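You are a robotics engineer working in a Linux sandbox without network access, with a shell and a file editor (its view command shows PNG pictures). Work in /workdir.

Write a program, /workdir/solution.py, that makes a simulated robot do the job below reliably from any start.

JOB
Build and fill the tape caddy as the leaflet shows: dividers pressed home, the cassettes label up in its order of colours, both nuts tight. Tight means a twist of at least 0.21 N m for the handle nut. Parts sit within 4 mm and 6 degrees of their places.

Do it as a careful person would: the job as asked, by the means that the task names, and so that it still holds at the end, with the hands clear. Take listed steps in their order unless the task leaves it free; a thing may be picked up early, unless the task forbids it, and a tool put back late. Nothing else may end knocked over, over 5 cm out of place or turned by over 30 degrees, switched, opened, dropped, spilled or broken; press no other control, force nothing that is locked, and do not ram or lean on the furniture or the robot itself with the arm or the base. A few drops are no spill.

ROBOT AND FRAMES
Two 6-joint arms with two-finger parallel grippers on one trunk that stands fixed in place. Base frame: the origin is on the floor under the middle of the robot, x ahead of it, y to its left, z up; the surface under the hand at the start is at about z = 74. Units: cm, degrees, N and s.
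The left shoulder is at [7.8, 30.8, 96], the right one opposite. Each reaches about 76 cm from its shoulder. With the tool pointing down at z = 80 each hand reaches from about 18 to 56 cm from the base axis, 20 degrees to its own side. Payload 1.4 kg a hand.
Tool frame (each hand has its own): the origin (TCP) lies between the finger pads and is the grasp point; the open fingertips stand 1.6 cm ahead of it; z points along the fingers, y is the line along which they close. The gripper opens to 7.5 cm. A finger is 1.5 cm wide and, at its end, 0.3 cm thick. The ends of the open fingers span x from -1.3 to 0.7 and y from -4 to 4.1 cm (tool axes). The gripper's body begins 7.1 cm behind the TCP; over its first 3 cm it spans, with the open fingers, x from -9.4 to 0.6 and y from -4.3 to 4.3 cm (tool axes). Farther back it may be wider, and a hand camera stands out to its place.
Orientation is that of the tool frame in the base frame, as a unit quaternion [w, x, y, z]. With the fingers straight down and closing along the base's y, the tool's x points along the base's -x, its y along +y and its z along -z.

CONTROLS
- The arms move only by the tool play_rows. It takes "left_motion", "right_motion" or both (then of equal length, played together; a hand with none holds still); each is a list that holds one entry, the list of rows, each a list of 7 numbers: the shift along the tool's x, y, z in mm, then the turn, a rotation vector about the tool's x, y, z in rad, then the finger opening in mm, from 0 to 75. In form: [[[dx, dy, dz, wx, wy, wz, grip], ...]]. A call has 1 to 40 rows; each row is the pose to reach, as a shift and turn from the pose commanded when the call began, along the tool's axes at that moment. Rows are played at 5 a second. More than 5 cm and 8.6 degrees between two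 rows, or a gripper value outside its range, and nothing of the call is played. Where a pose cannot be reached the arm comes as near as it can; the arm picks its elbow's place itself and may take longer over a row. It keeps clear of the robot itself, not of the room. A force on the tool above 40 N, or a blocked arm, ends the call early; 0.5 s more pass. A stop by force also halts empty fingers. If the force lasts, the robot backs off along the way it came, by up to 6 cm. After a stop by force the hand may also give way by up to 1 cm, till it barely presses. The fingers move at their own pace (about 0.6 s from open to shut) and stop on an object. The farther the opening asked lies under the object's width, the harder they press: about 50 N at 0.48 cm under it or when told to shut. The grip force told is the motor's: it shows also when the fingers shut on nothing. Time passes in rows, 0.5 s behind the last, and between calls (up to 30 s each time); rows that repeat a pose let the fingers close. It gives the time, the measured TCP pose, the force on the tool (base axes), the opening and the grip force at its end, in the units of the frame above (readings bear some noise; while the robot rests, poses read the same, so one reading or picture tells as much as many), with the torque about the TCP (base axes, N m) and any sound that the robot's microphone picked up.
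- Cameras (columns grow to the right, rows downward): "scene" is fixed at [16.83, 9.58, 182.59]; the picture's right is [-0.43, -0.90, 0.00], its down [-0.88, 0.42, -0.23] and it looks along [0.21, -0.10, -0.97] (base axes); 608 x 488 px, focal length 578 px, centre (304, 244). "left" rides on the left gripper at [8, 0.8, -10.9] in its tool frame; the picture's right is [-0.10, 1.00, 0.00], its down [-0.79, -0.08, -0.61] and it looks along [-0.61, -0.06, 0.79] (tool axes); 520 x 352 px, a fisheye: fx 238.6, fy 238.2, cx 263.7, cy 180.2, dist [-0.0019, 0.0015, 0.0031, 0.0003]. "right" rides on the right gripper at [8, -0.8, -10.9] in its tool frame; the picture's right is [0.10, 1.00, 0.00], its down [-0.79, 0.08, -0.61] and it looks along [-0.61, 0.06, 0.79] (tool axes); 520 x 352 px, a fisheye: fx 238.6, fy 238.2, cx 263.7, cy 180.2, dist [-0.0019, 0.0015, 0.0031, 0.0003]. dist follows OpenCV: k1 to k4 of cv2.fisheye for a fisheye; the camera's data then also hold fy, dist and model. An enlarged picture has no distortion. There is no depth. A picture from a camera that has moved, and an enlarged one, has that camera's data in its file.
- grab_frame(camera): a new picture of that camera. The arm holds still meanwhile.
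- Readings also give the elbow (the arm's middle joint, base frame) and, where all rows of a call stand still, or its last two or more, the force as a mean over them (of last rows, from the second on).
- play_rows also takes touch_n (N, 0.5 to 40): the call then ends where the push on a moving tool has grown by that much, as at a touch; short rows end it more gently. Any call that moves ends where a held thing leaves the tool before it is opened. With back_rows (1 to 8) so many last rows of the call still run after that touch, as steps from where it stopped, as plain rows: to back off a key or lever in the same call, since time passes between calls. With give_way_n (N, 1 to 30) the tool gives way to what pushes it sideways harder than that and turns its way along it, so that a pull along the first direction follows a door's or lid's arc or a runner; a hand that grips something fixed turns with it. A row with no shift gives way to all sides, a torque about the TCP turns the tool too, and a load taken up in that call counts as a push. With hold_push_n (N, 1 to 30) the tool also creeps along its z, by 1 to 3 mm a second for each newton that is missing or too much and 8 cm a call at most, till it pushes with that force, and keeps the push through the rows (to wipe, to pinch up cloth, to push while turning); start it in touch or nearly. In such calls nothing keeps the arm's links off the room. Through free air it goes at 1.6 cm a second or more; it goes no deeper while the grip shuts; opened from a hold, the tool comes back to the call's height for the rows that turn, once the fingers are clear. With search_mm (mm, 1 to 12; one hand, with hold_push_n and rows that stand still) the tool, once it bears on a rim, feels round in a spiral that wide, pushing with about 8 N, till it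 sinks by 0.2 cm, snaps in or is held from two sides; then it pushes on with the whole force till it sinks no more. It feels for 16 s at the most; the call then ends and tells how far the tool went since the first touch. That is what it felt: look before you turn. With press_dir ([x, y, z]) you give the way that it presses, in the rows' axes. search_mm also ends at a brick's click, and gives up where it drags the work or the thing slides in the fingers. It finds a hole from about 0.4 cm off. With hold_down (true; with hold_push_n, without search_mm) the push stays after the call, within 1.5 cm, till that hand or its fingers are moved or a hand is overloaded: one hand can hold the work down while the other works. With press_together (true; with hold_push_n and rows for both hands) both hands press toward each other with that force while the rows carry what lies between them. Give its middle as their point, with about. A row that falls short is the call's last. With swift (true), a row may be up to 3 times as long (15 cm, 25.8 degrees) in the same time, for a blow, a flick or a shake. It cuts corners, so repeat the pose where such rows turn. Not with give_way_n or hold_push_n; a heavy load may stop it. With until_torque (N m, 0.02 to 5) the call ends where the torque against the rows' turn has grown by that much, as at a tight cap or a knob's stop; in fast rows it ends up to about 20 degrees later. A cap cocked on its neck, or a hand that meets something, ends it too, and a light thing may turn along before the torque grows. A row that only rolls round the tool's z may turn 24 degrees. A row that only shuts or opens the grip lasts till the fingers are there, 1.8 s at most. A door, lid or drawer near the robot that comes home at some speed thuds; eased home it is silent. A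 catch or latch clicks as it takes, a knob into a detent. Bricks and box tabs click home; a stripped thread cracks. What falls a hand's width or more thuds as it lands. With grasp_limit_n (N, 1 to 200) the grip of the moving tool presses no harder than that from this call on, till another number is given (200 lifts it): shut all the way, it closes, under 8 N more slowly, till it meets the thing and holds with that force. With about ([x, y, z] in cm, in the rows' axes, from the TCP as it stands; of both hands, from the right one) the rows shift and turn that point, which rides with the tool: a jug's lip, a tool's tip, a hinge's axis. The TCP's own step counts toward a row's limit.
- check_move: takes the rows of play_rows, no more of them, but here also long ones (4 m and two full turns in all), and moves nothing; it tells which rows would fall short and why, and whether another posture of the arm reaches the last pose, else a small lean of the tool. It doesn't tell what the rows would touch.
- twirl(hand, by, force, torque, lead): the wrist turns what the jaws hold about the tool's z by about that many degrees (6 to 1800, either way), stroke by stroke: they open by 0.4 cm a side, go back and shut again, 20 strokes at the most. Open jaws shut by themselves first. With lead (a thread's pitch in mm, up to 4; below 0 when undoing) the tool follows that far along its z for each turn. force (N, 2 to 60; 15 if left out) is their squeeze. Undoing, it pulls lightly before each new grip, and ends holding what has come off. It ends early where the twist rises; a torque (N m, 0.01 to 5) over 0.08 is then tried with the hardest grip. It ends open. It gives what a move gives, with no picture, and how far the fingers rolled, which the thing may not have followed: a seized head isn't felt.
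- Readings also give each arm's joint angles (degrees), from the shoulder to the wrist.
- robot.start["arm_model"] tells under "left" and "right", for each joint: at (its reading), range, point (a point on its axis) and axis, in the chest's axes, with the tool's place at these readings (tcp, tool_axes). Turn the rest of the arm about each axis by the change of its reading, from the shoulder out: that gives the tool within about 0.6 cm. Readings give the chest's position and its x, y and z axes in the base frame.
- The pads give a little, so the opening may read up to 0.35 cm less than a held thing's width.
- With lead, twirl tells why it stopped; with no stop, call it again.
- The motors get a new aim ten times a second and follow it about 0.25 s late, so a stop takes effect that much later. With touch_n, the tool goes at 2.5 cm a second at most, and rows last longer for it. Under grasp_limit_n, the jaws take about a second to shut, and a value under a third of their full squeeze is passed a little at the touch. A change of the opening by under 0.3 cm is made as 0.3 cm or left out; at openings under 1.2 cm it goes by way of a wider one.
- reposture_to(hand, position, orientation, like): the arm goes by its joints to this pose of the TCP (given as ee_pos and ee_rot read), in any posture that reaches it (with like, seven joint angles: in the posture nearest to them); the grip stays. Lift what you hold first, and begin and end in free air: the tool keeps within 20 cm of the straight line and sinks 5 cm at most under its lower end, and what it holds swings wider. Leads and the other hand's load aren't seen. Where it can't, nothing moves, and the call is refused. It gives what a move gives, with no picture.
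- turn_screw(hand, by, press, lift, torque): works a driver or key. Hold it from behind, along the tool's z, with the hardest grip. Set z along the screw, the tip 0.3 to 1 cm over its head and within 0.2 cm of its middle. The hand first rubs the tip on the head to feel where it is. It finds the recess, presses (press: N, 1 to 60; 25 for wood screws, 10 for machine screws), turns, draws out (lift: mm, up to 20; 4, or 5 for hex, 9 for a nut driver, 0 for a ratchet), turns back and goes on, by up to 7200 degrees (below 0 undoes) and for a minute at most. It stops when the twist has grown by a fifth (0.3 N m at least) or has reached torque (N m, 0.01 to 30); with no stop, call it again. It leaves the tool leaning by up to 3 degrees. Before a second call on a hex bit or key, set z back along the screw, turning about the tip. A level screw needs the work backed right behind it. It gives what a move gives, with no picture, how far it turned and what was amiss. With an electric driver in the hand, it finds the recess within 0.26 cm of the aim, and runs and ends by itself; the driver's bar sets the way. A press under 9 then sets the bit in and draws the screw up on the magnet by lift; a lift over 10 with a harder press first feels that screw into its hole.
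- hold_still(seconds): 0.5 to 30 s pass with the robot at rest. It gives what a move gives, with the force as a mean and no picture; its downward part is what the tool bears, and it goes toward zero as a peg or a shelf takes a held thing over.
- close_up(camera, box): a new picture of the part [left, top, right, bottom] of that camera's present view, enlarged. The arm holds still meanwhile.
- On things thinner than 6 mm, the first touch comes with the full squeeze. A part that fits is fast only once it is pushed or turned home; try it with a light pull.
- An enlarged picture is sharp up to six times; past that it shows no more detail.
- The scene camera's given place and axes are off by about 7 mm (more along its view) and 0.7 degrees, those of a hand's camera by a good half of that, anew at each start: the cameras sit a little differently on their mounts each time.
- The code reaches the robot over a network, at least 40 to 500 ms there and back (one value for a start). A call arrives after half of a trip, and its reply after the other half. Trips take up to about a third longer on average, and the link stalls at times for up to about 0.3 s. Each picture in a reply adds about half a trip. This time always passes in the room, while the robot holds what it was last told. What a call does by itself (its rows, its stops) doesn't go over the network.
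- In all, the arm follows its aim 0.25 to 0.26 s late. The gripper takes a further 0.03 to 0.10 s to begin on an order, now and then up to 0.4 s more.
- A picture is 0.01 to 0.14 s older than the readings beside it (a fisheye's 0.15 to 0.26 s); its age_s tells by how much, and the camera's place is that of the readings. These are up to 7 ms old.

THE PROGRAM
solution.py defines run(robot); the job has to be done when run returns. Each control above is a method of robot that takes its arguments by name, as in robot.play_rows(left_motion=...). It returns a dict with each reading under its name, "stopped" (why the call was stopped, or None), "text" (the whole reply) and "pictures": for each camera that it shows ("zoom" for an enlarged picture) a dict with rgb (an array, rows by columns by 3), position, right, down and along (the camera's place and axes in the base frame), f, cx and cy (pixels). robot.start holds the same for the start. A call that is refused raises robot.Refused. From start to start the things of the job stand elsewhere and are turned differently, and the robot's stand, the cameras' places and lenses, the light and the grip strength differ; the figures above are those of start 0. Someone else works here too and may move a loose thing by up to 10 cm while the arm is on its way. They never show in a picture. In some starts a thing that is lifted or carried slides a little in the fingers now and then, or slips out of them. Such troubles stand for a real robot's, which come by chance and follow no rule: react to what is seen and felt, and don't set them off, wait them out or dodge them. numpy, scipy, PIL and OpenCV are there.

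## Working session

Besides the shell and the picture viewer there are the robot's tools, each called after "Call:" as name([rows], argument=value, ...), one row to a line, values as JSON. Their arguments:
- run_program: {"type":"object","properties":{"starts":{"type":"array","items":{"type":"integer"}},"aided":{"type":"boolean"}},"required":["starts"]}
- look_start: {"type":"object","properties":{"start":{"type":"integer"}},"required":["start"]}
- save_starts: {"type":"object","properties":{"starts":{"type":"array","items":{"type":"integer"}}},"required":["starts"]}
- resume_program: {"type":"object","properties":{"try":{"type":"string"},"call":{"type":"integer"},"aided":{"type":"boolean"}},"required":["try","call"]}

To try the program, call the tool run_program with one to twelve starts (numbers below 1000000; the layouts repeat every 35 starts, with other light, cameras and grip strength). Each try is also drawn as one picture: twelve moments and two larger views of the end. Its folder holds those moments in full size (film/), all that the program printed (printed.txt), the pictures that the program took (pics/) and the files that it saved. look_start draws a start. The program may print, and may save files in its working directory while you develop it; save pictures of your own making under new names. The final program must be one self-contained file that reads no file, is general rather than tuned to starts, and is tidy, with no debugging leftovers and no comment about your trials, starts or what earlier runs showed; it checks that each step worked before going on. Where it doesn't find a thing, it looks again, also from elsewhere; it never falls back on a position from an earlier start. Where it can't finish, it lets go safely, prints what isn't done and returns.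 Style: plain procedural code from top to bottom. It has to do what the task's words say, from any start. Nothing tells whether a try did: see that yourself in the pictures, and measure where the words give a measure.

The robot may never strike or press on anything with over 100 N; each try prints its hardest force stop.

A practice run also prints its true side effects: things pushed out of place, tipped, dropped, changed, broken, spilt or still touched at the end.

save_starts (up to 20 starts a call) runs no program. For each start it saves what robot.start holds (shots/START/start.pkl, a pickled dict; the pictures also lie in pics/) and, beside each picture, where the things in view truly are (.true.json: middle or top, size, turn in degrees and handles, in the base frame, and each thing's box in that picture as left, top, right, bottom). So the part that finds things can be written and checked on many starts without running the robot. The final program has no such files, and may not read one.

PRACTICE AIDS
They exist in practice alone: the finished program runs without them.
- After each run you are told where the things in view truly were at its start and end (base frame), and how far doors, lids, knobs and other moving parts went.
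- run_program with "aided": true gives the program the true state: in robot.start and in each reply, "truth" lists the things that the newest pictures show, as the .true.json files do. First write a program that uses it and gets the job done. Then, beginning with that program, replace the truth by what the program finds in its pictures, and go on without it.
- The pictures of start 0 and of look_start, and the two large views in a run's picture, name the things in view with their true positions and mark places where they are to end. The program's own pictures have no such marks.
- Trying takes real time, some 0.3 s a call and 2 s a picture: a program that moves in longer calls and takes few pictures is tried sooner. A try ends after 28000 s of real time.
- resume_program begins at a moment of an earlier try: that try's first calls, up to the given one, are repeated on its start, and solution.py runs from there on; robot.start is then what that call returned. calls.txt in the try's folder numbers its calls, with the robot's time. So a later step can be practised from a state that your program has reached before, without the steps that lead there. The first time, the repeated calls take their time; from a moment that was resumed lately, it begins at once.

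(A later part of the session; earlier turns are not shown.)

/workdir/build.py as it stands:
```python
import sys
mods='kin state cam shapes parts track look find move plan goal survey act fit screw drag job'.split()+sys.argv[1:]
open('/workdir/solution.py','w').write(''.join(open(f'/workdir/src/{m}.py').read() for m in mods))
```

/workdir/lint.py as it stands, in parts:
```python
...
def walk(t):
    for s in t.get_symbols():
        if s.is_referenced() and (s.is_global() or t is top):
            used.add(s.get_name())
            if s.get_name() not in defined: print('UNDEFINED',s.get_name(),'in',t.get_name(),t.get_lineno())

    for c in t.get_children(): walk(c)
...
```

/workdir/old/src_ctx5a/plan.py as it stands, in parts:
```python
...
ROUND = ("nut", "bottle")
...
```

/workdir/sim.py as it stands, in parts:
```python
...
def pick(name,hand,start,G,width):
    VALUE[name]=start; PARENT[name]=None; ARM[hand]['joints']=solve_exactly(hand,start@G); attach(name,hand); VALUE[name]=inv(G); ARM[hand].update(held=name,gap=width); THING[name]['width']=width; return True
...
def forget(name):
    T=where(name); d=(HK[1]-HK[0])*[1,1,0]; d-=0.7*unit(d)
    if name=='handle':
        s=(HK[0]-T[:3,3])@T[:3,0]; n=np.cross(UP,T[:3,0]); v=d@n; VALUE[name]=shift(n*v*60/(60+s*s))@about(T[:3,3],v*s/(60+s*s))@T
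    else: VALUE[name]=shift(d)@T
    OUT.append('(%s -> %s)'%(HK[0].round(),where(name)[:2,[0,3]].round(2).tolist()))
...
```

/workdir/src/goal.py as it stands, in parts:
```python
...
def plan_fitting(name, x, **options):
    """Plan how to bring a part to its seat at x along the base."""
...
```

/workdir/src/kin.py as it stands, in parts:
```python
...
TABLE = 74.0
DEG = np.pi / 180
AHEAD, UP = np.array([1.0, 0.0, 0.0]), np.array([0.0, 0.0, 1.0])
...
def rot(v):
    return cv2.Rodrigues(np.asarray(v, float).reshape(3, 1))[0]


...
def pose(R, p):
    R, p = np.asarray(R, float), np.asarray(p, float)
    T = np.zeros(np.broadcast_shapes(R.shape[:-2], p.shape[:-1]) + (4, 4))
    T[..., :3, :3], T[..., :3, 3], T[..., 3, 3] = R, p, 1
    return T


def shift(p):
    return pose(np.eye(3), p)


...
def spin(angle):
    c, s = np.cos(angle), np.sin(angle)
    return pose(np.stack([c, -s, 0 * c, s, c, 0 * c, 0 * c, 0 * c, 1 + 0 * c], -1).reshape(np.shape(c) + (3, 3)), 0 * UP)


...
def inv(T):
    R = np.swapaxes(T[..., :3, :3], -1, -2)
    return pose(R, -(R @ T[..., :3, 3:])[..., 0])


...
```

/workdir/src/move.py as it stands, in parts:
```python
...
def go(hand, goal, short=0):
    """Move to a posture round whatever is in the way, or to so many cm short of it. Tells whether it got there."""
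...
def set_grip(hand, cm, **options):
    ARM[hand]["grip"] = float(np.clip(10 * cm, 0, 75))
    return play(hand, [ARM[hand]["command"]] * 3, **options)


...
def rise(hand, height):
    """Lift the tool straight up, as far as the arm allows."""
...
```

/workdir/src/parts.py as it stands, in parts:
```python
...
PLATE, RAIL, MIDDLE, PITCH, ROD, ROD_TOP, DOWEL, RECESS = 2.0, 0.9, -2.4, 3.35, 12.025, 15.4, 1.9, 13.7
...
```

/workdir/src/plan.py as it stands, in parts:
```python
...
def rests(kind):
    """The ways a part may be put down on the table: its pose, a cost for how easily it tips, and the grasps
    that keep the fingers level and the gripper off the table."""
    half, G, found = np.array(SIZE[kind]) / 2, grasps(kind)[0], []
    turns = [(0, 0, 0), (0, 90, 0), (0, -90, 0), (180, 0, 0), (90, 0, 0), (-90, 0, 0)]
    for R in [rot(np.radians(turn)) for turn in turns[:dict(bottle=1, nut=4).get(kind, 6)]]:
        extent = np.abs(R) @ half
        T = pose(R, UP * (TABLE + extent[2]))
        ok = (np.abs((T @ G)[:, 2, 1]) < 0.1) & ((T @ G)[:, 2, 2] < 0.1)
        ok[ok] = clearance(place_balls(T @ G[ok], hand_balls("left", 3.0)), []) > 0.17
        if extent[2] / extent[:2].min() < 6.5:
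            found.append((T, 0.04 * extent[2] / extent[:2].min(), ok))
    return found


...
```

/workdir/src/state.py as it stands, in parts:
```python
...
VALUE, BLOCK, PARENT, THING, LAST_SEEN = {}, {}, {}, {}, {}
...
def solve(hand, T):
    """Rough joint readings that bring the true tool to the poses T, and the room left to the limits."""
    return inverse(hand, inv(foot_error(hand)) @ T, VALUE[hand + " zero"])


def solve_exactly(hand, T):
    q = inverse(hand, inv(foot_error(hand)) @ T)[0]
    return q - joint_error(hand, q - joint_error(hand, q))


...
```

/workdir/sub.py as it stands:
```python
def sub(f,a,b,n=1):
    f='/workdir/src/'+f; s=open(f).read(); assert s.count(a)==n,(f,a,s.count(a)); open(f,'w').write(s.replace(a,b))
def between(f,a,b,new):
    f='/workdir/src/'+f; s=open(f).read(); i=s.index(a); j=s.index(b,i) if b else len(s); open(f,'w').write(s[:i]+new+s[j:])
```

```bash
cd /workdir && export OMP_NUM_THREADS=1 OPENBLAS_NUM_THREADS=1 && python - <<'E'
from sub import *
sub('plan.py','dict(bottle=1, nut=4)','dict(bottle=3, nut=4)')
sub('plan.py','''its pose, a cost for how easily it tips, and the grasps
    that keep''','''its pose, a cost for how easily it tips or rolls, and the grasps
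    that keep''')
sub('plan.py','0.04 * extent[2] / extent[:2].min(), ok))','0.04 * extent[2] / extent[:2].min() + 0.4 * (kind in ROUND and abs(R[2, 2]) < 0.5), ok))')
E
(python t83.py 0 bottle > v/a.txt &  python t83.py 1 nutflip bottle > v/b.txt; wait); cat v/a.txt v/b.txt; cat src/find.py
```

```text
bottle 11 [ 52. -16.] [1.  0.3] gap 8.5 ok bot:rr5.0 bot:r2.0 t1
bottle 16 [60. 22.] [1. 0.] gap 5.2 ok bot:lr5.3 bot:r2.0 t1
bottle 17 [ 58. -33.] [-0.1 -1. ] gap 11.1 ok bot:r2.0 t0
bottle 11 [38. 12.] [-0.6 -0.8] gap 2.2 ok bot:r2.3 t0
bottle 16 [61. 13.] [-0.6 -0.8] gap 1.3 FAIL bot:inf **FAILED bottle** bot:inf **FAILED bottle** bot:inf **FAILED bottle** t2
bottle 17 [ 59. -19.] [-0.7 -0.7] gap 1.2 ok bot:inf **FAILED bottle** bot:inf <drag bottle right z=76.0 axis [ 0.41  0.09 -0.91] y [-0.66  0.72 -0.23]> ([ 63. -15.  75.] -> [[-0.0, 57.25], [-0.0 t1
bottle 11 [37. 23.] [ 0.2 -1. ] gap 4.2 ok bot:r2.3 t0
bottle 16 [ 44. -24.] [-1.   0.3] gap 4.3 ok bot:r2.2 t0
bottle 17 [38.  9.] [ 0.9 -0.4] gap 2.3 ok bot:rr5.2 bot:r2.3 t1
nutflip 11 [ 61. -13.] [0. 0.] gap 6.9 ok nut2:rl7.8 nut2:l2.4 [l 200/5] t3
nutflip 16 [36. 18.] [-0.  0.] gap 1.6 ok nut2:lr7.6 nut2:r2.3 [l 160/20] t3
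nutflip 17 [44. 20.] [0. 0.] gap 2.0 ok nut1:lr7.6 nut1:r2.4 [r 190/10] t3
nutflip 11 [ 47. -26.] [0. 0.] gap 7.0 ok nut2:rl7.7 nut2:l2.4 [l 200/5] t3
nutflip 16 [ 40. -17.] [-0. -0.] gap 1.4 ok nut2:rr7.6 nut2:r2.3 [l 160/20] t3
nutflip 17 [61. 16.] [-0.  0.] gap 2.3 ok nut1:lr7.7 nut1:r2.3 [r 190/10] t3
nutflip 11 [ 42. -24.] [-0. -0.] gap 8.4 ok nut2:rl7.7 nut2:l2.4 [l 200/5] t3
nutflip 16 [ 49. -27.] [-0.  0.] gap 7.1 ok nut2:rr7.6 nut2:r2.4 [l 160/25] t3
nutflip 17 [36.  2.] [0. 0.] gap 6.6 ok nut1:rr7.6 nut1:r2.4 [r 190/10] t4
bottle 11 [37. 10.] [ 0.6 -0.8] gap 4.0 ok bot:r2.4 t0
bottle 16 [ 40. -29.] [ 0.6 -0.8] gap 8.3 ok bot:r2.0 t0
bottle 17 [58. 26.] [-1.   0.2] gap 6.6 ok bot:lr4.3 bot:r1.6 t1
bottle 11 [ 42. -35.] [-0.6 -0.8] gap 17.7 ok bot:r1.9 t0
bottle 16 [54. 23.] [-0.2  1. ] gap 0.9 ok bot:lr5.0 bot:r1.6 t1
bottle 17 [41. 10.] [ 0.4 -0.9] gap 0.6 ok bot:rr5.5 bot:r2.3 t1
bottle 11 [ 61. -24.] [-1.   0.1] gap 17.4 ok bot:r2.3 t0
bottle 16 [36. 12.] [ 0.9 -0.5] gap 4.2 ok bot:lr5.0 bot:r2.0 t1
bottle 17 [57. 27.] [-0.5 -0.9] gap 6.3 ok bot:lr5.4 bot:r2.2 t1


# ---------------------------------------------------------------- finding things

# Colours against the table's own: log(red / green), log(blue / green) and log(green), each with its spread.
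TONE = dict(table=((0, 0, -0.15), (0.09, 0.075, 0.75)), pale=((0.45, -0.28, 0.18), (0.09, 0.13, 0.36)),
            brown=((0.53, -0.16, -0.5), (0.14, 0.13, 0.42)), shade=((0.47, -0.28, -0.75), (0.2, 0.2, 0.85)),
            brass=((0.55, -1.05, -0.1), (0.25, 0.55, 0.8)), white=((0.28, 0.0, 0.3), (0.09, 0.1, 0.55)),
            cap=((-0.1, 0.5, -0.5), (0.25, 0.22, 0.8)), green=((-0.27, -0.5, 0.0), (0.22, 0.22, 0.7)),
            red=((1.25, -0.1, -0.7), (0.4, 0.2, 0.8)), blue=((-0.1, 0.5, -0.25), (0.22, 0.2, 0.7)),
            yellow=((0.37, -1.0, 0.35), (0.12, 0.5, 0.6)), purple=((0.58, 0.58, -0.5), (0.22, 0.25, 0.7)),
            orange=((0.77, -0.68, 0.0), (0.18, 0.3, 0.6)), black=((0.28, 0.0, -0.8), (0.13, 0.13, 0.5)))
TONE.update(dict.fromkeys(("tray", "sticker", "steel"), ((0.28, 0.0, -0.2), (0.14, 0.14, 1.3))),
            gleam=((0.35, -0.12, 0.6), (0.12, 0.25, 0.35)))
# The colours of a thing's top and those of its sides.
LOOKS = dict(base=("brown", "shade"), divider=("pale", "shade"), handle=("pale", "shade"), upright=("brown", "shade"),
             nut=("brass gleam", "brass"), bottle=("cap", "white"), leaflet=("white", "white"))
LEVEL, ASKEW = 0.03, 6.0


def pixel_grid(pic, step):
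    h, w = pic["rgb"].shape[:2]
    return np.stack(np.meshgrid(np.arange(0.0, w, step), np.arange(0.0, h, step)), -1)


def on_plane(pic, uv, z):
    """Where the rays of pixels meet the level plane at height z; far away for those that never do."""
    C = where(pic["camera"] + " camera")
    d = rays(pic, uv) @ C[:3, :3].T
    return C[:3, 3] + d * ((z - C[2, 3]) / np.minimum(d[..., 2], -1e-3))[..., None]


def tones(pic):
    """The picture's colours against the table's, which takes out the camera's brightness and colour cast."""
    if "tones" not in pic:
        rgb, P = smooth(pic, 0.8)[::4, ::4], on_plane(pic, pixel_grid(pic, 4), TABLE)
        r, g, b = np.moveaxis(rgb, -1, 0)
        table = (np.abs(P[..., 0] - 52) < 30) & (np.abs(P[..., 1]) < 55) & (g > 1.15 * r) & (b > r) & (g > 50)
        if table.mean() > 0.12 or pic["camera"] + " tint" not in ROOM:
            ROOM[pic["camera"] + " tint"] = np.median(rgb[table], 0) if table.any() else np.array(PAINT["table"])
        L = np.log((smooth(pic, 0.8) + 6) / (ROOM[pic["camera"] + " tint"] + 6)).astype(np.float32)
        pic["tones"] = np.stack([L[..., 0] - L[..., 1], L[..., 2] - L[..., 1], L[..., 1]], -1)
    return pic["tones"]


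def likeness(tone, paint):
    """From 1 for the paint's own colour down to 0."""
    centre, spread = np.array(TONE[paint], np.float32)
    return 1 / (1 + np.sum(((tone - centre) / spread) ** 2, -1) ** 3 / 3)


def map_table(pic):
    """Widen the known outline of the table by what this picture shows of it."""
    bare = (likeness(tones(pic), "table") > 0.6) & (tones(pic)[..., 2] > -0.5)
    bare = cv2.morphologyEx(bare.astype(np.uint8), cv2.MORPH_OPEN, np.ones((7, 7)))[::3, ::3] > 0
    P = on_plane(pic, pixel_grid(pic, 3)[bare], TABLE)[:, :2]
    P = np.vstack([P[(np.abs(P[:, 0] - 62) < 48) & (np.abs(P[:, 1]) < 80)], ROOM.get("outline", np.zeros((0, 2)))])
    if len(P) > 20:
        outer = ConvexHull(P)
        ROOM["outline"], ROOM["sides"] = P[outer.vertices], outer.equations


def table_margin(P):
    """How far inside the table's outline points lie, and in front of or beside the leaflet."""
    margin = -(P[..., :2] @ ROOM["sides"][:, :2].T + ROOM["sides"][:, 2]).max(-1)
    if "leaflet" in THING:
        T = where("leaflet")
        back, aside = np.moveaxis((P[..., :2] - T[:2, 3]) @ unit(T[:2, :2].T).T, -1, 0)
        margin = np.minimum(margin, np.maximum(-7.5 - back, np.abs(aside) - 22))
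    return margin


def evidence(pic, kind, colour):
    """Three maps. For a thing's top and for its sides: up to 1 where a pixel has their colour and nothing known
    explains it, down to -1 where it shows something else that is known. The third has the distance to that."""
    tone, grid, solids = tones(pic), pixel_grid(pic, 4), surroundings(pic)
    depth, index = (v.reshape(grid.shape[:2]) for v in cast(0 * UP, rays(pic, grid).reshape(-1, 3), solids)[:2])
    paints = np.array([s["paint"] if s["paint"] in TONE else "" for _, s in solids] + ["table"])[index]
    off = ~in_view(pic, grid, -2) | (kind != "leaflet") & (index < 0) & (table_margin(on_plane(pic, grid, TABLE + 1)) < -3)

    def enlarge(cells, grow):
        cells = cv2.dilate(cells.astype(np.float32), np.ones((grow, grow)))
        return cv2.resize(cells, tone.shape[1::-1], interpolation=cv2.INTER_NEAREST)

    def like(names):
        return np.max([likeness(tone, paint) for paint in names.split()], 0)

    known = like("table")
    for paint in set(paints.flat) - {"", "table"}:
        known = np.maximum(known, like(paint + " shade" * (paint in ("pale", "brown"))) * enlarge(paints == paint, 4))
    if kind in LOOKS:
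        top, side = map(like, LOOKS[kind])
    else:
        top = like(" ".join(COLOURS[:6]) if kind == "rack" else colour)
        top = side = np.maximum(top, 0.45 * (1 - known) * (1 - like("pale brown")))
    blank = enlarge(off | (paints == ""), 2) > 0
    maps = [np.where(blank, 0, own - known - 0.2 * (1 - own) * (1 - known)) for own in (top, np.maximum(side, 0.8 * top))]
    return np.pad(np.stack(maps + [enlarge(np.minimum(depth, 999), 2)], -1), ((1, 1), (1, 1), (0, 0))).astype(np.float32)


@lru_cache(None)
def skin(kind):
    """Points on a thing's surface, each with its normal times the area it stands for."""
    solids = dict(bottle=part_shape("bottle")[::2], rack=part_shape("rack")[:1] + [
        box(RACK_SLOTS[3], [21.5, 10.9, 6.9], "mixed")]).get(kind, part_shape(kind, "mixed")[:1])
    points, normals = [], []
    for s in solids:
        half = s["half"]
        cell = np.sqrt(half @ np.roll(half, 1) * 8 / 150)
        for i in range(3):
            counts = np.where(np.arange(3) == i, 1, np.clip(np.round(2 * half / cell), 2, 26)).astype(int)
            P = np.stack(np.meshgrid(*[(np.arange(n) + 0.5) / n * 2 - 1 for n in counts]), -1).reshape(-1, 3)
            for sign in (-1, 1):
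                P[:, i] = sign
                Q, N = P.copy(), np.tile(sign * np.eye(3)[i] * 4 * half.prod() / half[i] / len(P), (len(P), 1))
                if s["kind"] == "cone":
                    Q[:, :2] = unit(P[:, :2]) * np.abs(P[:, :2]).max(1, keepdims=True)
                    N = 0.8 * (N if i == 2 else Q * [1, 1, 0] * np.linalg.norm(N[0]))
                points.append(apply(s["T"], Q * half))
                normals.append(N)
    return np.vstack(points), np.vstack(normals)


def stances(kind):
    """The ways a thing may be found resting on the table, one for each that looks different."""
    if kind == "base":
        return [shift(TABLE * UP)]
    if kind == "leaflet":
        return [pose(rot([0, 30 * DEG, 0]), (TABLE + 13.15) * UP)]
    turns = dict(divider=[(0, 90, 0), (0, 0, 0), (90, 0, 0)], upright=[(0, 0, 0), (0, 90, 0), (90, 0, 0)],
                 cassette=[(0, 90, 0), (0, 0, 0), (90, 0, 0)], handle=[(0, 0, 0), (90, 0, 0)],
                 bottle=[(0, 0, 0), (90, 0, 0)], nut=[(0, 0, 0), (90, 0, 0)]).get(kind, [(0, 0, 0)])
    turns = [rot(np.radians(turn)) for turn in turns]
    return [pose(R, UP * (TABLE + np.abs(R[2]) @ SIZE[kind] / 2)) for R in turns]


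def explained(pic, maps, kind, T):
    """For poses of a thing: the area of the picture that it would explain there, and all that it covers."""
    points, normals = skin(kind)
    top = points[:, 2] > 2.3 if kind == "bottle" else T[:, 2, :3] @ unit(normals).T > 0.45
    T = inv(where(pic["camera"] + " camera")) @ T
    turn = np.swapaxes(T[:, :3, :3], 1, 2)
    P = points @ turn + T[:, None, :3, 3]
    dist, values = np.linalg.norm(P, axis=-1), pick_pixels(maps, project(pic, P) + 1)
    area = np.maximum(-np.sum(P * (normals @ turn), -1), 0) / dist
    return np.sum(area * (dist < values[..., 2] + 0.5) * np.where(top, values[..., 0], values[..., 1]), 1), area.sum(1)


def relief(near):
    """A function that lets poses of a part come down on the known things round a point."""
    steps = np.arange(-30, 30, 0.3)
    sky = np.stack([*np.meshgrid(near[0] + steps, near[1] + steps), np.full((200, 200), TABLE + 20)], -1).reshape(-1, 3)
    solids = [pair for name, thing in THING.items() if name != "leaflet" and PARENT[name] not in HANDS
              for pair in spread_out(thing["shape"], where(name))]
    heights = np.maximum(20 - cast(sky, np.tile(-UP, (len(sky), 1)), solids)[0], 0).reshape(200, 200)
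    heights = cv2.erode(heights.astype(np.float32), np.ones((2, 2)))

    def come_down(kind, T):
        P = place_balls(T, part_balls(kind))[..., :3]
        return up((TABLE + pick_pixels(heights, (P[..., :2] - near[:2] + 30) / 0.3) - P[..., 2]).max(1)) @ T

    return come_down


def climb(pic, maps, kind, T, come_down=None):
    """Improve a guess by trial, on its level or else lying anyhow. Gives the area explained, its share and the pose."""
    size = np.abs(skin(kind)[0]).max()
    for width in np.geomspace(1, 0.1, 16 if come_down else 7):
        d = width * RANDOM.standard_normal((70, 6)) * np.repeat([0.25 * size ** 0.8, 0.5 / size ** 0.4], 3)
        d *= [1, 1, 0, bool(come_down), bool(come_down), 1]
        d[0] = 0
        tries = pose(Rotation.from_rotvec(d[:, 3:]).as_matrix() @ T[:3, :3], T[:3, 3] + d[:, :3])
        tries = come_down(kind, tries) if come_down else tries
        gain, area = explained(pic, maps, kind, tries)
        T = tries[np.argmax(gain)]
    return gain.max(), gain.max() / area[np.argmax(gain)], T


def guesses(pic, kind, colour=None, near=None, reach=np.inf, count=4, fallen=False):
    """The poses at which a thing of this kind best explains what is unexplained in a picture, best first, each with
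    the degrees by which it may lean. A fallen thing may also lie anyhow on others or stand in a slot."""
    maps, found = evidence(pic, kind, colour), []
    seeds = np.argwhere(cv2.blur(maps[1:-1, 1:-1, 0], (3, 3)) > 0.55)[:, ::-1].astype(float)
    size = np.abs(skin(kind)[0]).max()
    for stance in stances(kind) + [None] * fallen:
        top = TABLE + 5 if stance is None else stance[2, 3] if kind == "leaflet" else apply(stance, skin(kind)[0])[:, 2].max()
        P = on_plane(pic, seeds, top + RANDOM.uniform(-4, 5, len(seeds)) * (stance is None))
        P = P[(table_margin(P) > -2) & (np.linalg.norm(P[:, :2] - (0 if near is None else near[:2]), axis=1) < reach)]
        if len(P) < 4:
            continue
        P = P[np.unique(np.round(P[:, :2] / min(size / 4, 2.0)), axis=0, return_index=True)[1]]
        P = P[RANDOM.integers(len(P), size=6000 if stance is None else min(60 * len(P), 2400))] * [1, 1, 0]
        T, come_down = shift(P) @ spin(RANDOM.uniform(-1, 1, len(P)) * (0.8 if kind == "leaflet" else np.pi)), None
        if stance is None:
            leans = Rotation.from_rotvec(RANDOM.normal(0, 0.3, (len(P), 3)) * RANDOM.random((len(P), 1))).as_matrix()
            come_down = relief(near)
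            T = come_down(kind, T @ pose(leans, 0 * UP) @ pose(np.array(stances(kind))[RANDOM.integers(
                len(stances(kind)), size=len(P)), :3, :3], 0 * UP))
        else:
            T = T @ stance
        score = explained(pic, maps, kind, T)[0]
        for k in range(count + 4 * (stance is None)):
            if score.max() > 0:
                best = T[np.argmax(score)]
                score[np.linalg.norm(T[:, :2, 3] - best[:2, 3], axis=1) < (0.15 if stance is None and k < 4 else 0.8) * size] = 0
                gain, share, best = climb(pic, maps, kind, best, come_down)
                found.append((0.88 * gain, share, best, ASKEW) if stance is None else (gain, share, best, LEVEL))
    if fallen and kind == "cassette":
        slots = [where("rack") @ shift(slot) for slot in RACK_SLOTS]
        slots += [where("base") @ shift([MIDDLE + PITCH * (k - 3), 0, SEAT[kind]]) for k in range(7)]
        for T, gain, area in zip(slots, *explained(pic, maps, kind, np.array(slots))):
            found.append((1.5 * gain, 4 * gain / area, T, ASKEW / 3))
    found = sorted((guess for guess in found if guess[1] > (0.15 if fallen else 0.3) and table_margin(guess[2][:3, 3]) > -0.5),
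                   key=lambda guess: -guess[0])
    log("guesses", kind, [(round(float(g), 1), round(float(q), 2), T[:3, 3].round(1).tolist(), lean) for g, q, T, lean in found[:4]])
    return [guess[2:] for guess in found]


def suppose(pic, name, T, lean):
    """Enter a thing at a pose that was guessed from a picture."""
    add_thing(name, T, level_cov(T, 8.0, 25, 1.0 if name == "leaflet" else lean))
    camera, size = pic["camera"] + " camera", THING[name]["shape"][0]["reach"]
    sight = unit(relative(name, camera)[0][:3, 3])
    noise = variances(0.15 + 0.05 * size, 2 + 12 / size + lean)
    noise[:3, :3] += 9.0 * np.outer(sight, sight)
    tie(name, camera, noise)


def find_in(pic, name):
    """Look for a thing in a picture and check each guess in an enlarged one. Tells whether it was found."""
    kind, fallen, tried = kind_of(name), name in LAST_SEEN, []
    found = guesses(pic, kind, name, LAST_SEEN[name], 24, fallen=True) if fallen else []
    for T, lean in found + guesses(pic, kind, name):
        if len(tried) == 4 or any(np.linalg.norm(T[:2, 3] - p) < 2.5 for p in tried):
            continue
        tried.append(T[:2, 3])
        suppose(pic, name, T, lean)
        corners, size = corners_of(name), THING.pop(name)["shape"][0]["reach"]
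        close = snapshot(pic["camera"], corners, 25 if fallen else 10)
        options = guesses(close, kind, name, T[:3, 3], size + 2, 1, fallen)[:5 if fallen else 2]
        options += [(G @ (FLIP if kind == "nut" else spin(np.pi)), lean) for G, lean in options
                    if kind == "base" or kind == "nut" and fallen]
        marks = []
        for G, lean in options:
            suppose(close, name, G, lean)
            fit = fit_thing(close, name)
            marks.append(fit["share"] * min(fit["count"] / 25, 1) - 0.01 * lean - 0.02 * len(marks) * (kind != "base"))
        log("marks", name, np.array(marks))
        if marks and max(marks) > dict(base=0.45, rack=0.45, leaflet=0.45, bottle=0.58).get(kind, 0.62 if fallen else 0.7):
            suppose(close, name, *options[np.argmax(marks)])
            believe(fit_thing(close, name))
            read_ends(close, name)
            return True
        THING.pop(name, None)
    return False
```

```bash
cd /workdir && cat > src/exp14.py <<'E'

RESUME='/workdir/runs/029_start2/state1798.pkl'
_do_step=do_step
def topple(name):
    steps=plan_fitting(name,RECESS)[1]
    assert pick(name,*steps[0][:4]); hand=PARENT[name]
    for yaw in (20,0,40,-20,60):
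        for sp in range(0,360,10):
            T=shift([45,-25,TABLE+4.6])@spin(yaw*DEG)@pose(rot([35*DEG,0,0]),0*UP)@spin(sp*DEG)@inv(VALUE[name])
            if solve(hand,T)[1]>8 and T[2,2]<-0.7 and go(hand,solve_exactly(hand,T)):
                set_grip(hand,7); rise(hand,5); forget(name); return
def do_step(names,seats):
    if names==['bottle']: topple('bottle')
    return _do_step(names,seats)
E
python build.py devrun devjob exp14; sed -n 1796,1802p runs/029_start2/calls.txt | cut -c1-150
```

```text
1796 2866.8 s play_rows
1797 2867.1 s close_up
1798 2871.4 s close_up
1799 2880.2 s play_rows
```

Call:
resume_program(try="029_start2", call=1798)

```text
start 2: the program ran to its end; ended at 3459 s after 325 calls; force stops 0; side effects: none; picture: runs/030_start2/film.png
truly, at the start (base frame, cm): caddy base middle [63.5, 17.1, 81.7], turned -87.0 degrees; caddy upright middle [47.7, -34.0, 79.2], turned 90.0 degrees; caddy upright middle [60.7, -21.9, 79.2], turned -44.0 degrees; caddy handle middle [40.6, 6.7, 74.8], turned -91.0 degrees; head cleaner bottle middle [47.3, 7.1, 77.7], turned 116.0 degrees; green cassette middle [42.0, 34.8, 78.0], turned -93.0 degrees; red cassette middle [42.5, 44.7, 78.0], turned -93.0 degrees; blue cassette middle [41.8, 28.2, 78.0], turned -93.0 degrees; yellow cassette middle [42.2, 38.1, 78.0], turned -93.0 degrees; purple cassette middle [42.6, 48.0, 78.0], turned -93.0 degrees; orange cassette middle [41.9, 31.5, 78.0], turned -93.0 degrees; black cassette middle [42.3, 41.4, 78.0], turned -93.0 degrees; tape divider middle [51.2, -9.7, 74.7], turned 41.0 degrees; tape divider middle [53.5, -22.2, 74.7], turned 171.0 degrees; tape divider middle [73.4, -19.2, 74.7], turned 111.0 degrees;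 tape divider middle [37.1, -13.2, 74.7], turned 17.0 degrees
truly, at the end (base frame, cm): caddy base middle [55.9, 10.9, 81.7], turned -95.0 degrees; caddy upright middle [55.1, 1.3, 81.2], turned 85.0 degrees; caddy upright middle [57.2, 25.3, 81.2], turned 85.0 degrees; caddy handle middle [56.1, 13.4, 87.3], turned -95.0 degrees; head cleaner bottle middle [54.7, -2.6, 78.4], turned 94.0 degrees; green cassette middle [57.1, 23.2, 79.4], turned -95.0 degrees; red cassette middle [56.6, 20.0, 79.4], turned -95.0 degrees; blue cassette middle [56.5, 16.6, 79.4], turned -95.0 degrees; yellow cassette middle [56.2, 13.4, 79.4], turned -95.0 degrees; purple cassette middle [55.8, 9.9, 79.4], turned -95.0 degrees; orange cassette middle [55.5, 6.6, 79.4], turned -95.0 degrees; black cassette middle [55.2, 3.2, 79.4], turned -95.0 degrees; tape divider middle [55.4, 5.0, 77.9], turned -95.0 degrees; tape divider middle [55.7, 8.3, 77.9], turned -95.0 degrees; handle nut middle [55.0, 1.3, 88.8], turned -130.0 degrees; handle nut middle [57.1, 25.3, 88.8], turned 166.0 degrees
```

```bash
cd /workdir && grep -vE "track|settled|sink|sighted|NUT|twist" runs/030_start2/log.txt | cut -c1-220; ls runs/030_start2/o*.jpg | tr '\n' ' ' | sed 's#runs/030_start2/##g'
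```

```text
[1799 0s 3] PLAN nut 2 7.6 [('right', 2.9, [37.5, 4.5, 75.4]), ('left', 2.9, [57.2, 25.1, 89.5])]
[1809 2890s 4] gripped nut 2 2.89 2.9
[1818 2906s 4] put 0.16 -0.146 [-0.5 -0.8 -0.1]
[1819 2907s 4] put 0.00818 -0.0762 [ 0.1 -0.3  0.2]
[1820 2909s 4] put -0.0324 0.103 [-1.3 -1.1  1.5]
[1821 2910s 4] put -0.0329 0.322 [-0.2 -1.7  2.7]
[1822 2912s 4] put -0.0526 0.522 [-0.4  0.1  3.2]
[1823 2913s 4] put -0.102 0.691 [-0.1 -1.   5.1]
[1828 2918s 5] PLAN nut 2 2.29 [('left', 2.9, [57.1, 25.1, 89.5])]
[1841 2942s 5] gripped nut 2 2.89 2.9
[1871 2985s 7] FITTED nut 2 0 [ 0.25  0.49 -0.13  0.05 -0.08 -0.05]
[1871 2985s 7] STROKE left 140 -0.819 [-0.57  0.    1.37]
[2044 3334s 10] DONE nut 2
[2044 3334s 10] checkpoint 
[2058 3355s 11] gripped bottle 2.92 3
[2064 3370s 11] LOST bottle
[2067 3374s 12] guesses bottle [(17.1, 0.86, [45.9, -27.3, 75.5], 0.03), (15.1, 0.86, [45.9, -27.3, 75.4], 6.0), (15.0, 0.86, [46.0, -27.3, 75.4], 6.0), (14.8, 0.86, [45.9, -27.2, 75.6], 6.0)]
[2067 3374s 12] guesses bottle [(17.1, 0.86, [45.9, -27.3, 75.5], 0.03), (11.0, 0.7, [45.8, -26.2, 77.7], 0.03)]
[2068 3374s 13] guesses bottle [(17.0, 0.85, [45.9, -27.2, 75.5], 0.03), (15.0, 0.86, [45.9, -27.2, 75.6], 6.0), (15.0, 0.86, [45.9, -27.2, 75.5], 6.0), (15.0, 0.86, [45.9, -27.2, 75.6], 6.0)]
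[2068 3374s 13] marks bottle [0.87 0.77 0.74 0.72 0.71]
[2070 3381s 13] confirm bottle True
[2070 3381s 13] PLAN bottle 1.94 [('right', 3.0, [54.5, -2.9, 78.4])]
[2082 3399s 13] gripped bottle 2.92 3
[2118 3446s 15] FITTED bottle 0 [ 0.87  0.08  0.28  0.01 -0.49  0.37]
[2121 3450s 15] inspected bottle right True 0.224
[2121 3450s 15] DONE bottle
[2121 3450s 15] checkpoint 
[2123 3459s 15] checkpoint end
o1799.jpg o1801.jpg o1802.jpg o1804.jpg o1808.jpg o1811.jpg o1814.jpg o1816.jpg o1827.jpg o1828.jpg o1831.jpg o1832.jpg o1834.jpg o1839.jpg o1843.jpg o1845.jpg o1847.jpg o1848.jpg o1849.jpg o1852.jpg o1853.jpg o1854.jpg o1855.jpg o1857.jpg o1858.jpg o1874.jpg o1876.jpg o1877.jpg o1886.jpg o1887.jpg o1895.jpg o1896.jpg o1905.jpg o1906.jpg o1915.jpg o1916.jpg o1925.jpg o1926.jpg o1935.jpg o1936.jpg o1944.jpg o1945.jpg o1952.jpg o1953.jpg o1960.jpg o1961.jpg o1967.jpg o1968.jpg o1976.jpg o1977.jpg o1984.jpg o1985.jpg o1993.jpg o1994.jpg o2007.jpg o2008.jpg o2021.jpg o2022.jpg o2035.jpg o2036.jpg o2046.jpg o2047.jpg o2049.jpg o2056.jpg o2060.jpg o2065.jpg o2068.jpg o2070.jpg o2072.jpg o2073.jpg o2075.jpg o2080.jpg o2084.jpg o2086.jpg o2088.jpg o2089.jpg o2090.jpg o2093.jpg o2094.jpg o2095.jpg o2096.jpg o2098.jpg o2099.jpg o2120.jpg o2121.jpg 
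```

```bash
cd /workdir && cat src/shapes.py src/track.py; cat lint.py
```

```text
# ---------------------------------------------------------------- solids, and how a camera sees them

PAINT = dict(table=(110, 165, 160), pale=(232, 198, 132), brown=(150, 102, 76), brass=(228, 175, 42),
             white=(235, 232, 222), hole=(45, 35, 25), tray=(200, 198, 185), cap=(70, 110, 215),
             green=(55, 145, 65), red=(205, 45, 40), blue=(55, 100, 200), yellow=(240, 205, 45),
             purple=(110, 55, 160), orange=(240, 125, 45), black=(52, 54, 54), paper=(235, 232, 222),
             panel=(150, 102, 76))


def box(centre, size, paint, bevel=0.0, edges=True):
    half = np.array(size, float) / 2
    return dict(kind="box", T=shift(centre), half=half, paint=paint, bevel=bevel, edges=edges,
                normals=np.vstack([np.eye(3), -np.eye(3)]), offsets=np.tile(half, 2), reach=np.linalg.norm(half))


def cone(foot, radii, height, paint, turn=(0, 0, 0), edges="sides top foot"):
    """A cylinder or a cone's stump that stands on foot, along z turned by turn."""
    a = np.arange(16) * np.pi / 8
    r0, r1 = np.broadcast_to(radii, 2)
    slope = np.arctan2(r0 - r1, height)
    normals = np.vstack([np.column_stack([np.cos(a) * np.cos(slope), np.sin(a) * np.cos(slope),
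                                          np.full(16, np.sin(slope))]), UP, -UP])
    R = rot(turn)
    return dict(kind="cone", T=pose(R, foot + R[:, 2] * height / 2), radii=(r0, r1), paint=paint, edges=edges,
                half=np.array([max(r0, r1), max(r0, r1), height / 2]), normals=normals,
                offsets=np.r_[np.full(16, (r0 + r1) / 2 * np.cos(slope)), height / 2, height / 2],
                reach=np.hypot(max(r0, r1), height / 2))


def hole(centre, radius):
    """The dark mouth of a hole in a top or bottom face."""
    return cone(centre, radius, 0.004, "hole", (np.pi * (centre[2] < 0), 0, 0), "top")


def hull(points, grow):
    points = np.array(points, float)
    middle = points.mean(0)
    planes = np.unique(np.round(ConvexHull(points - middle).equations, 5), axis=0)
    return dict(kind="hull", T=shift(middle), paint="robot", edges=False, normals=planes[:, :3],
                offsets=grow - planes[:, 3], reach=np.linalg.norm(points - middle, axis=1).max() + 2 * grow)


def spread_out(shape, T):
    return [(T @ s["T"], s) for s in shape]


def cast(origin, directions, solids):
    """For each ray: the distance to the first solid, its index (-1 for none) and the normal there."""
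    n = len(directions)
    depth, index, normal = np.full(n, np.inf), np.full(n, -1), np.zeros((n, 3))
    for k, (T, s) in enumerate(solids):
        to = T[:3, 3] - origin
        across = np.sum(to * to, -1) - np.sum(to * directions, 1) ** 2
        near = np.flatnonzero(across < s["reach"] ** 2)
        if len(near) == 0:
            continue
        normals = s["normals"] @ T[:3, :3].T
        rate = directions[near] @ normals.T + 1e-12
        t = (s["offsets"] + (to[near] if to.ndim == 2 else to) @ normals.T) / rate
        entries = np.where(rate < 0, t, -np.inf)
        face = entries.argmax(1)
        enter = entries[np.arange(len(near)), face]
        hit = (enter < np.where(rate > 0, t, np.inf).min(1)) & (enter > 0) & (enter < depth[near])
        depth[near[hit]], index[near[hit]], normal[near[hit]] = enter[hit], k, normals[face[hit]]
    return depth, index, normal


def outline(s, eye, spacing):
    """The edges of a solid as seen from eye: a list of (points, tangents) in the solid's frame."""
    found, half = [], s["half"]

    def line(a, b):
        length = np.linalg.norm(b - a)
        n = int(np.clip(length / spacing, 1, 30) + 0.99)
        found.append((a + np.outer((np.arange(n) + 0.5) / n, b - a), np.tile((b - a) / length, (n, 1))))

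    if s["kind"] == "box":
        for i in range(3):
            j, k = (i + 1) % 3, (i + 2) % 3
            for sj, sk in ((1, 1), (1, -1), (-1, 1), (-1, -1)):
                seen = int(sj * eye[j] > half[j]) + int(sk * eye[k] > half[k])
                if seen == 0 or half[i] < 0.15:
                    continue
                mid, out, along = np.zeros(3), np.zeros(3), np.eye(3)[i]
                mid[j], mid[k], out[j], out[k] = sj * (half[j] - s["bevel"]), sk * (half[k] - s["bevel"]), sj, sk
                if seen == 1:
                    out[j], out[k] = mid[k] - eye[k], eye[j] - mid[j]
                    out *= np.sign(out[j] * sj + out[k] * sk)
                mid += s["bevel"] * unit(out)
                end = along * (half[i] - min(0.15, half[i] / 3))
                line(mid - end, mid + end)
        return found
    r0, r1 = s["radii"]
    facing = np.arctan2(eye[1], eye[0])
    spread = np.arccos(np.clip((r0 + (r1 - r0) * (eye[2] + half[2]) / (2 * half[2]))
                               / (np.hypot(eye[0], eye[1]) + 1e-9), -1, 1))
    if "sides" in s["edges"] and 0.05 < spread < 3.1:
        for a in (facing - spread, facing + spread):
            c = np.array([np.cos(a), np.sin(a), 0])
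            line(c * r0 - half[2] * UP, c * r1 + half[2] * UP)
    for name, r, z in (("top", r1, half[2]), ("foot", r0, -half[2])):
        span = np.pi if np.sign(z) * (eye[2] - z) > 0 else spread
        if name in s["edges"] and (span == np.pi or half[2] > 0.01):
            n = int(np.clip(2 * span * r / spacing, 8 * span / np.pi, 24) + 0.5)
            a = facing + span * ((np.arange(n) + 0.5) / max(n, 1) * 2 - 1)
            found.append((np.column_stack([r * np.cos(a), r * np.sin(a), np.full(n, z)]),
                          np.column_stack([-np.sin(a), np.cos(a), np.zeros(n)])))
    return found


# ---------------------------------------------------------------- matching a model's edges to a picture

def expected_colour(solids, index, normal, directions, up):
    """Log colours of what rays meet; rays that meet no solid and point down meet the table."""
    paints = np.array([PAINT.get(s["paint"], (np.nan,) * 3) for _, s in solids] + [PAINT["table"]], float)[index]
    paints[(index < 0) & (directions @ up > -0.2)] = np.nan
    shade = np.where(index < 0, 1.0, np.clip(normal @ up, -0.3, 1))[:, None]
    return np.log(paints * (np.array([0.52, 0.58, 0.6]) * (1 - shade) + shade) + 8)


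def edge_samples(pic, T, shape, others, step=14.0):
    """The visible edge points of a body at T in the camera's frame, with the colour step to expect at each."""
    own = spread_out(shape, T)
    P, tangent, edge = [np.zeros((0, 3))], [np.zeros((0, 3))], [np.zeros(0, int)]
    for Ts, s in own:
        if s["edges"]:
            for p, t in outline(s, inv(Ts)[:3, 3], step * np.linalg.norm(Ts[:3, 3]) / pic["f"]):
                P.append(apply(Ts, p))
                tangent.append(t @ Ts[:3, :3].T)
                edge.append(np.full(len(p), len(edge)))
    P, tangent, edge = np.vstack(P), np.vstack(tangent), np.concatenate(edge)
    uv = project(pic, P)
    along = unit(project(pic, P + 0.01 * tangent) - uv)
    keep = (P[:, 2] > 2) & in_view(pic, uv, 3)
    P, uv, along, edge = P[keep], uv[keep], along[keep], edge[keep]
    across = along[:, ::-1] * [1, -1]
    solids, n, dist = own + others, len(P), np.linalg.norm(P, axis=1)
    side = across * (1.2 + 0.04 * pic["f"] / dist)[:, None]
    directions = rays(pic, np.vstack([uv + side, uv - side, uv]))
    depth, index, normal = cast(np.zeros(3), directions, solids)
    robot = np.array([s["paint"] == "robot" for _, s in solids] + [False])[index] & (depth < np.tile(dist, 3) + 1.5)
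    colour = expected_colour(solids, index, normal, directions, pic["up"])
    mine = (index >= 0) & (index < len(own))
    a, b = slice(0, n), slice(n, 2 * n)
    keep = (depth[2 * n:] > dist - 0.3 - 2 * dist / pic["f"]) & (mine[a] | mine[b]) & ~robot[a] & ~robot[b]
    change = colour[a] - colour[b]
    change += 1.5 * (change - change.mean(1, keepdims=True))
    size = np.linalg.norm(change, axis=1)
    keep &= ~((size < 0.05) & (np.sum(normal[a] * normal[b], 1) > 0.9))
    known = size > 0.25
    change = np.where(known[:, None], change / (size[:, None] + 1e-9), 0.0)
    return dict(X=apply(inv(T), P[keep]), across=across[keep], change=change[keep], known=known[keep],
                edge=edge[keep], dist=dist[keep])


def pixel_rates(pic, T, X):
    """Pixels of body points and how they move with the body's six degrees of freedom."""
    uv = project(pic, apply(T, X))
    return uv, np.stack([(project(pic, apply(moved(T, d), X)) - uv) / 1e-4 for d in np.eye(6) * 1e-4], -1)


def step_strength(step, m):
    """How strongly relative colour steps (samples, places, rgb) look like the expected ones."""
    step = 2.5 * step - 0.5 * (step[..., :1] + step[..., 1:2] + step[..., 2:])
    signed = np.einsum("nkc,nc->nk", step, m["change"].astype(np.float32))
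    return np.where(m["known"][:, None], signed, 0.7 * np.sqrt(np.einsum("nkc,nkc->nk", step, step)))


def coarse_match(pic, T, cov, sample):
    """Search the poses that cov allows for the one whose edges fit best, from blurred to sharp."""
    root, rng = np.linalg.cholesky(cov + 1e-12 * np.eye(6)), np.random.default_rng(0)
    T0, centre, width = T, np.zeros(6), 1.15 * np.eye(6)
    for _ in range(9):
        T = moved(T0, root @ centre)
        m = sample(T, 22.0)
        if len(m["X"]) < 4:
            return T
        some = rng.permutation(len(m["X"]))[:130]
        m = {k: v[some] for k, v in m.items()}
        uv, J = pixel_rates(pic, T, m["X"])
        draws = rng.standard_normal((600, 6)) @ width.T
        draws[0] = 0
        slide = (J @ root).astype(np.float32) @ draws.T.astype(np.float32)
        scatter = np.median(np.linalg.norm(slide[:, :, :60], axis=1))
        if scatter < 2.2:
            return T
        sigma = 2.0 ** np.clip(np.round(np.log2(scatter / 4)), 0, 3)
        at, side = uv[:, None] + slide.transpose(0, 2, 1), 1.3 * sigma * m["across"][:, None]
        a, b = pick_pixels(smooth(pic, sigma), at + side), pick_pixels(smooth(pic, sigma), at - side)
        score = 60 * np.tanh(step_strength(2 * (a - b) / (a + b + 16), m) / 0.45).mean(0)
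        best = draws[np.argsort(0.5 * np.sum((centre + draws) ** 2, 1) - score)[:14]]
        lead = 0.6 * best[0] + 0.4 * best[:4].mean(0)
        centre = centre + lead
        width = np.linalg.cholesky(0.55 * (best - lead).T @ (best - lead) / len(best) + 0.15 * width @ width.T)
    return moved(T0, root @ centre)


def edge_offsets(pic, T, m, reach):
    """How far across each edge sample the picture's edge lies, and how much it is to be trusted."""
    uv, J = pixel_rates(pic, T, m["X"])
    t = np.arange(-reach - 1.5, reach + 1.6, 0.5)
    along = m["across"][:, ::-1] * [-1, 1]
    at = uv[:, None] + t[:, None] * m["across"][:, None]
    profile = sum(pick_pixels(smooth(pic, 0.8), at + k * along[:, None]) for k in (-1.5, 0, 1.5)) / 3
    strength = step_strength((profile[:, 4:] - profile[:, :-4]) / (profile.mean(1, keepdims=True) + 12), m)
    t, left, mid, right = t[3:-3], strength[:, :-2], strength[:, 1:-1], strength[:, 2:]
    peak = (mid >= left) & (mid > right) & (mid > 0.035)
    k = np.argmax(np.where(peak, np.sqrt(np.abs(mid)) * np.exp(-0.5 * (t / (0.7 * reach)) ** 2), 0), 1)
    i = np.arange(len(uv))
    bend = left[i, k] - 2 * mid[i, k] + right[i, k] - 1e-9
    found = t[k] + 0.25 * np.clip((left[i, k] - right[i, k]) / bend, -1, 1)
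    trust = np.where(peak[i, k], np.clip(mid[i, k] / 0.15, 0, 1), 0.0)
    return found, trust, np.einsum("nc,ncd->nd", m["across"], J)


def match(pic, T0, cov, sample):
    """Fit a body's pose in the camera's frame. Gives the pose, its covariance, the share of edges found and
    their number. sample(T, step) gives the body's edge points."""
    T = coarse_match(pic, T0, cov, sample)
    prior = np.linalg.inv(cov + 1e-12 * np.eye(6))
    for reach in (7.0, 4.5, 3.0):
        m = sample(T, 12.0)
        if len(m["X"]) < 4:
            return T0, cov, 0.0, 0
        found, trust, J = edge_offsets(pic, T, m, reach)
        noise = np.hypot(0.35, 0.015 * pic["f"] / m["dist"])
        weight = trust / np.maximum(np.bincount(m["edge"])[m["edge"]] / 3, 1) / noise ** 2
        d = np.zeros(6)
        for scale in (0.5, 0.35, 0.25, 0.2, 0.2):
            w = weight / (1 + ((found - J @ d) / np.maximum(scale * reach, 1.3 * noise)) ** 2) ** 2
            info = prior + J.T @ (J * w[:, None])
            d = np.linalg.solve(info, J.T @ (w * found) - prior @ offset(T0, T))
        T = moved(T, d)
    return T, np.linalg.inv(info), np.mean((np.abs(found - J @ d) < 0.6 + 1.8 * noise) & (trust > 0.3)), len(found)
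import ast,builtins,symtable,sys
src=open(sys.argv[1] if len(sys.argv)>1 else 'solution.py').read()
top=symtable.symtable(src,'s','exec'); defined={s.get_name() for s in top.get_symbols() if s.is_assigned() or s.is_imported() or s.is_namespace()}|set(dir(builtins))
used=set()
def walk(t):
    for s in t.get_symbols():
        if s.is_referenced() and (s.is_global() or t is top):
            used.add(s.get_name())
            if s.get_name() not in defined: print('UNDEFINED',s.get_name(),'in',t.get_name(),t.get_lineno())

    for c in t.get_children(): walk(c)
walk(top)
print('unused globals:',sorted(n for n in defined-set(dir(builtins))-used if n!='run'))
tree=ast.parse(src); F={f.name:f for f in tree.body if isinstance(f,ast.FunctionDef)}
for c in ast.walk(tree):
    if isinstance(c,ast.Call) and isinstance(c.func,ast.Name) and c.func.id in F and not any(isinstance(a,ast.Starred) for a in c.args):
        a=F[c.func.id].args; names=[x.arg for x in a.args]; kw=[k.arg for k in c.keywords]
        if a.vararg: continue
        if len(c.args)>len(names) or any(k and k not in names and not a.kwarg for k in kw) or (None not in kw and any(n not in kw for n in names[len(c.args):len(names)-len(a.defaults)])): print('BAD CALL',c.func.id,c.lineno)
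print('long lines',[i+1 for i,l in enumerate(src.split('\n')) if len(l)>130][:20],'lines',src.count('\n'))
```

```bash
cd /workdir && cat > final.py <<'E'
"""Build the tidy program: all modules, without the development hooks."""
import ast,sys
mods='kin state cam shapes parts track look find move plan goal survey act fit screw drag job'.split()
src=''.join(open(f'/workdir/src/{m}.py').read() for m in mods)
HOOKS=('log','keep','dump','checkpoint'); lines=src.split('\n'); gone=set()
for n in ast.walk(ast.parse(src)):
    if isinstance(n,ast.FunctionDef) and n.name in HOOKS: gone|=set(range(n.lineno-1,n.end_lineno+2))
    if isinstance(n,ast.Expr) and isinstance(n.value,ast.Call) and getattr(n.value.func,'id','') in HOOKS: gone|=set(range(n.lineno-1,n.end_lineno))
src='\n'.join(l for i,l in enumerate(lines) if i not in gone)
for f in ast.walk(ast.parse(src)):
    if isinstance(f,ast.FunctionDef):
        st={n.id for n in ast.walk(f) if isinstance(n,ast.Name) and isinstance(n.ctx,ast.Store)}|{a.arg for a in f.args.args}
        ld={n.id for n in ast.walk(f) if isinstance(n,ast.Name) and isinstance(n.ctx,ast.Load)}
        if st-ld-{'_'}: print('unused in',f.name,st-ld-{'_'})
open(sys.argv[1] if len(sys.argv)>1 else '/workdir/solution.py','w').write(src)
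E
python final.py v/final.py && python lint.py v/final.py; awk 'length>120' v/final.py | wc -l;  awk 'length>120 {print FILENAME":"FNR": "length}' src/{kin,state,cam,shapes,parts,track,look,find,move,plan,goal,survey,act,fit,screw,drag,job}.py | wc -l; awk 'length>120' v/final.py
```

```text
unused in hover_height {'q'}
unused in install {'cost'}
unused in sample {'step'}
unused globals: []
BAD CALL line 475
BAD CALL line 466
long lines [945, 1402, 2532] lines 2829
30
32
    return pose(np.stack([c, -s, 0 * c, s, c, 0 * c, 0 * c, 0 * c, 1 + 0 * c], -1).reshape(np.shape(c) + (3, 3)), 0 * UP)
FINGER_OUTER = [(0.6, y, z) for y, z in ((4.18, 0.6), (4.29, 0), (4.43, -0.8), (4.69, -1.6), (5.11, -2.6), (5.94, -4.6))]
        plain = bool(ratios) and min(ratios) > 0.92 and (not labelled or likeness(pick_pixels(tones(pic), uv[seen]), name).mean() > 0.3)
    if name in FIXTURES and (fit["share"] < 0.55 and fit["count"] > 30 or fit["extra"] is not None and fit["surprise"] > 150):
    off = ~in_view(pic, grid, -2) | (kind != "leaflet") & (index < 0) & (table_margin(on_plane(pic, grid, TABLE + 1)) < -3)
    maps = [np.where(blank, 0, own - known - 0.2 * (1 - own) * (1 - known)) for own in (top, np.maximum(side, 0.8 * top))]
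    return np.pad(np.stack(maps + [enlarge(np.minimum(depth, 999), 2)], -1), ((1, 1), (1, 1), (0, 0))).astype(np.float32)
        top = TABLE + 5 if stance is None else stance[2, 3] if kind == "leaflet" else apply(stance, skin(kind)[0])[:, 2].max()
                score[np.linalg.norm(T[:, :2, 3] - best[:2, 3], axis=1) < (0.15 if stance is None and k < 4 else 0.8) * size] = 0
    found = sorted((guess for guess in found if guess[1] > (0.15 if fallen else 0.3) and table_margin(guess[2][:3, 3]) > -0.5),
        if marks and max(marks) > dict(base=0.45, rack=0.45, leaflet=0.45, bottle=0.58).get(kind, 0.62 if fallen else 0.7):
    boxes = [(shift([4, 0, 85]), np.array([13.0, 50.0, 8.0]))] + [(shift([6, y, 96]), np.full(3, 9.0)) for y in (-30, 30)]
    return near[np.argmax(np.where(usable, np.minimum(gaps[-1], overhead.min(0)) - 0.05 * np.linalg.norm(steps, axis=1), -99))]
    out = (arm_balls(hand, q)[..., 0, :2] - ARM[hand]["foot"][:2]) * np.stack([np.cos(q[..., 0]), ARM[hand]["side"] * np.sin(q[..., 0])], -1)
PAD = np.array([(x, 0, z, 0) for z in np.arange(1.45, -1.6, -0.3) for x in np.arange(0.45, -0.7 - 0.85 * (1.6 - z), -0.3)])
            row[some] += crowd_cost(hand, places[k] @ G[g], opening_for(kind, width[g]), path if at_goal else PICK_PATH, boxes)
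    return total, [(HANDS[columns[g] // n], places[a], G[columns[g] % n], width[columns[g] % n], places[b]) for a, g, b in chain]
        spots = [near, near, None, near, near, None] + sorted(spots, key=lambda p: np.linalg.norm(p - near)) + [near] * 3
    steps = [(shift([x, y, 0]), angle * DEG) for x in range(-8, 9, 4) for y in range(-8, 9, 4) for angle in (-20, 0, 20)]
            fit = max(fit, *[fit_thing(pics[-1], "base", variances(cm, 2 * cm)) for cm in (1.0, 2.5)], key=lambda f: f["share"])
    return [COLOURS[k] for k in order] if (distance.argmin(1) == order).all() and distance[range(7), order].max() < 2.5 else None
        if against < 2 and take_view(camera, corners_of(name), distances, liking=unlike(sights), hidden=[name], slopes=(25, 55)):
        if height > 0.3 and np.linalg.norm(aside) > (0.27 if kind == "cassette" and not floor else 0.45) + np.linalg.norm(off):
        side = np.sign(T[2, 2]) if abs(T[2, 2]) > 0.7 else np.sign(T[:3, 2] @ (ARM[hand]["foot"] - T[:3, 3])) * (-1) ** k
                     liking=lambda sight: 15 * np.maximum(0.68 + side * sight @ T[:3, 2], 0) + 0.3 * unlike(sights)(sight)):
    climb, angles = LEAD / (2 * np.pi) * (ARM[hand]["grip"] == 0), np.linspace(0, angle, int(abs(angle) / (7 * DEG)) + 2)
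    if not approach(hand, solve_exactly(hand, hover), [solve_exactly(hand, tool(a)) for a in np.linspace(first, last, 5)]):
        if gone or np.linalg.norm((tool(first) - planned)[:2, 3]) > 1 or height > max(top - LEAD * (turns - 3) / 2, NUT_HOME + 0.3):
                                                       np.arange(10, 55, 5) * DEG, np.arange(0, 360, 45) * DEG), (4, -1))
    near = sorted((n for n in loose_parts() if n != name), key=lambda n: box_gap(ends, where(n), THING[n]["blocks"][0][1]).min())
```

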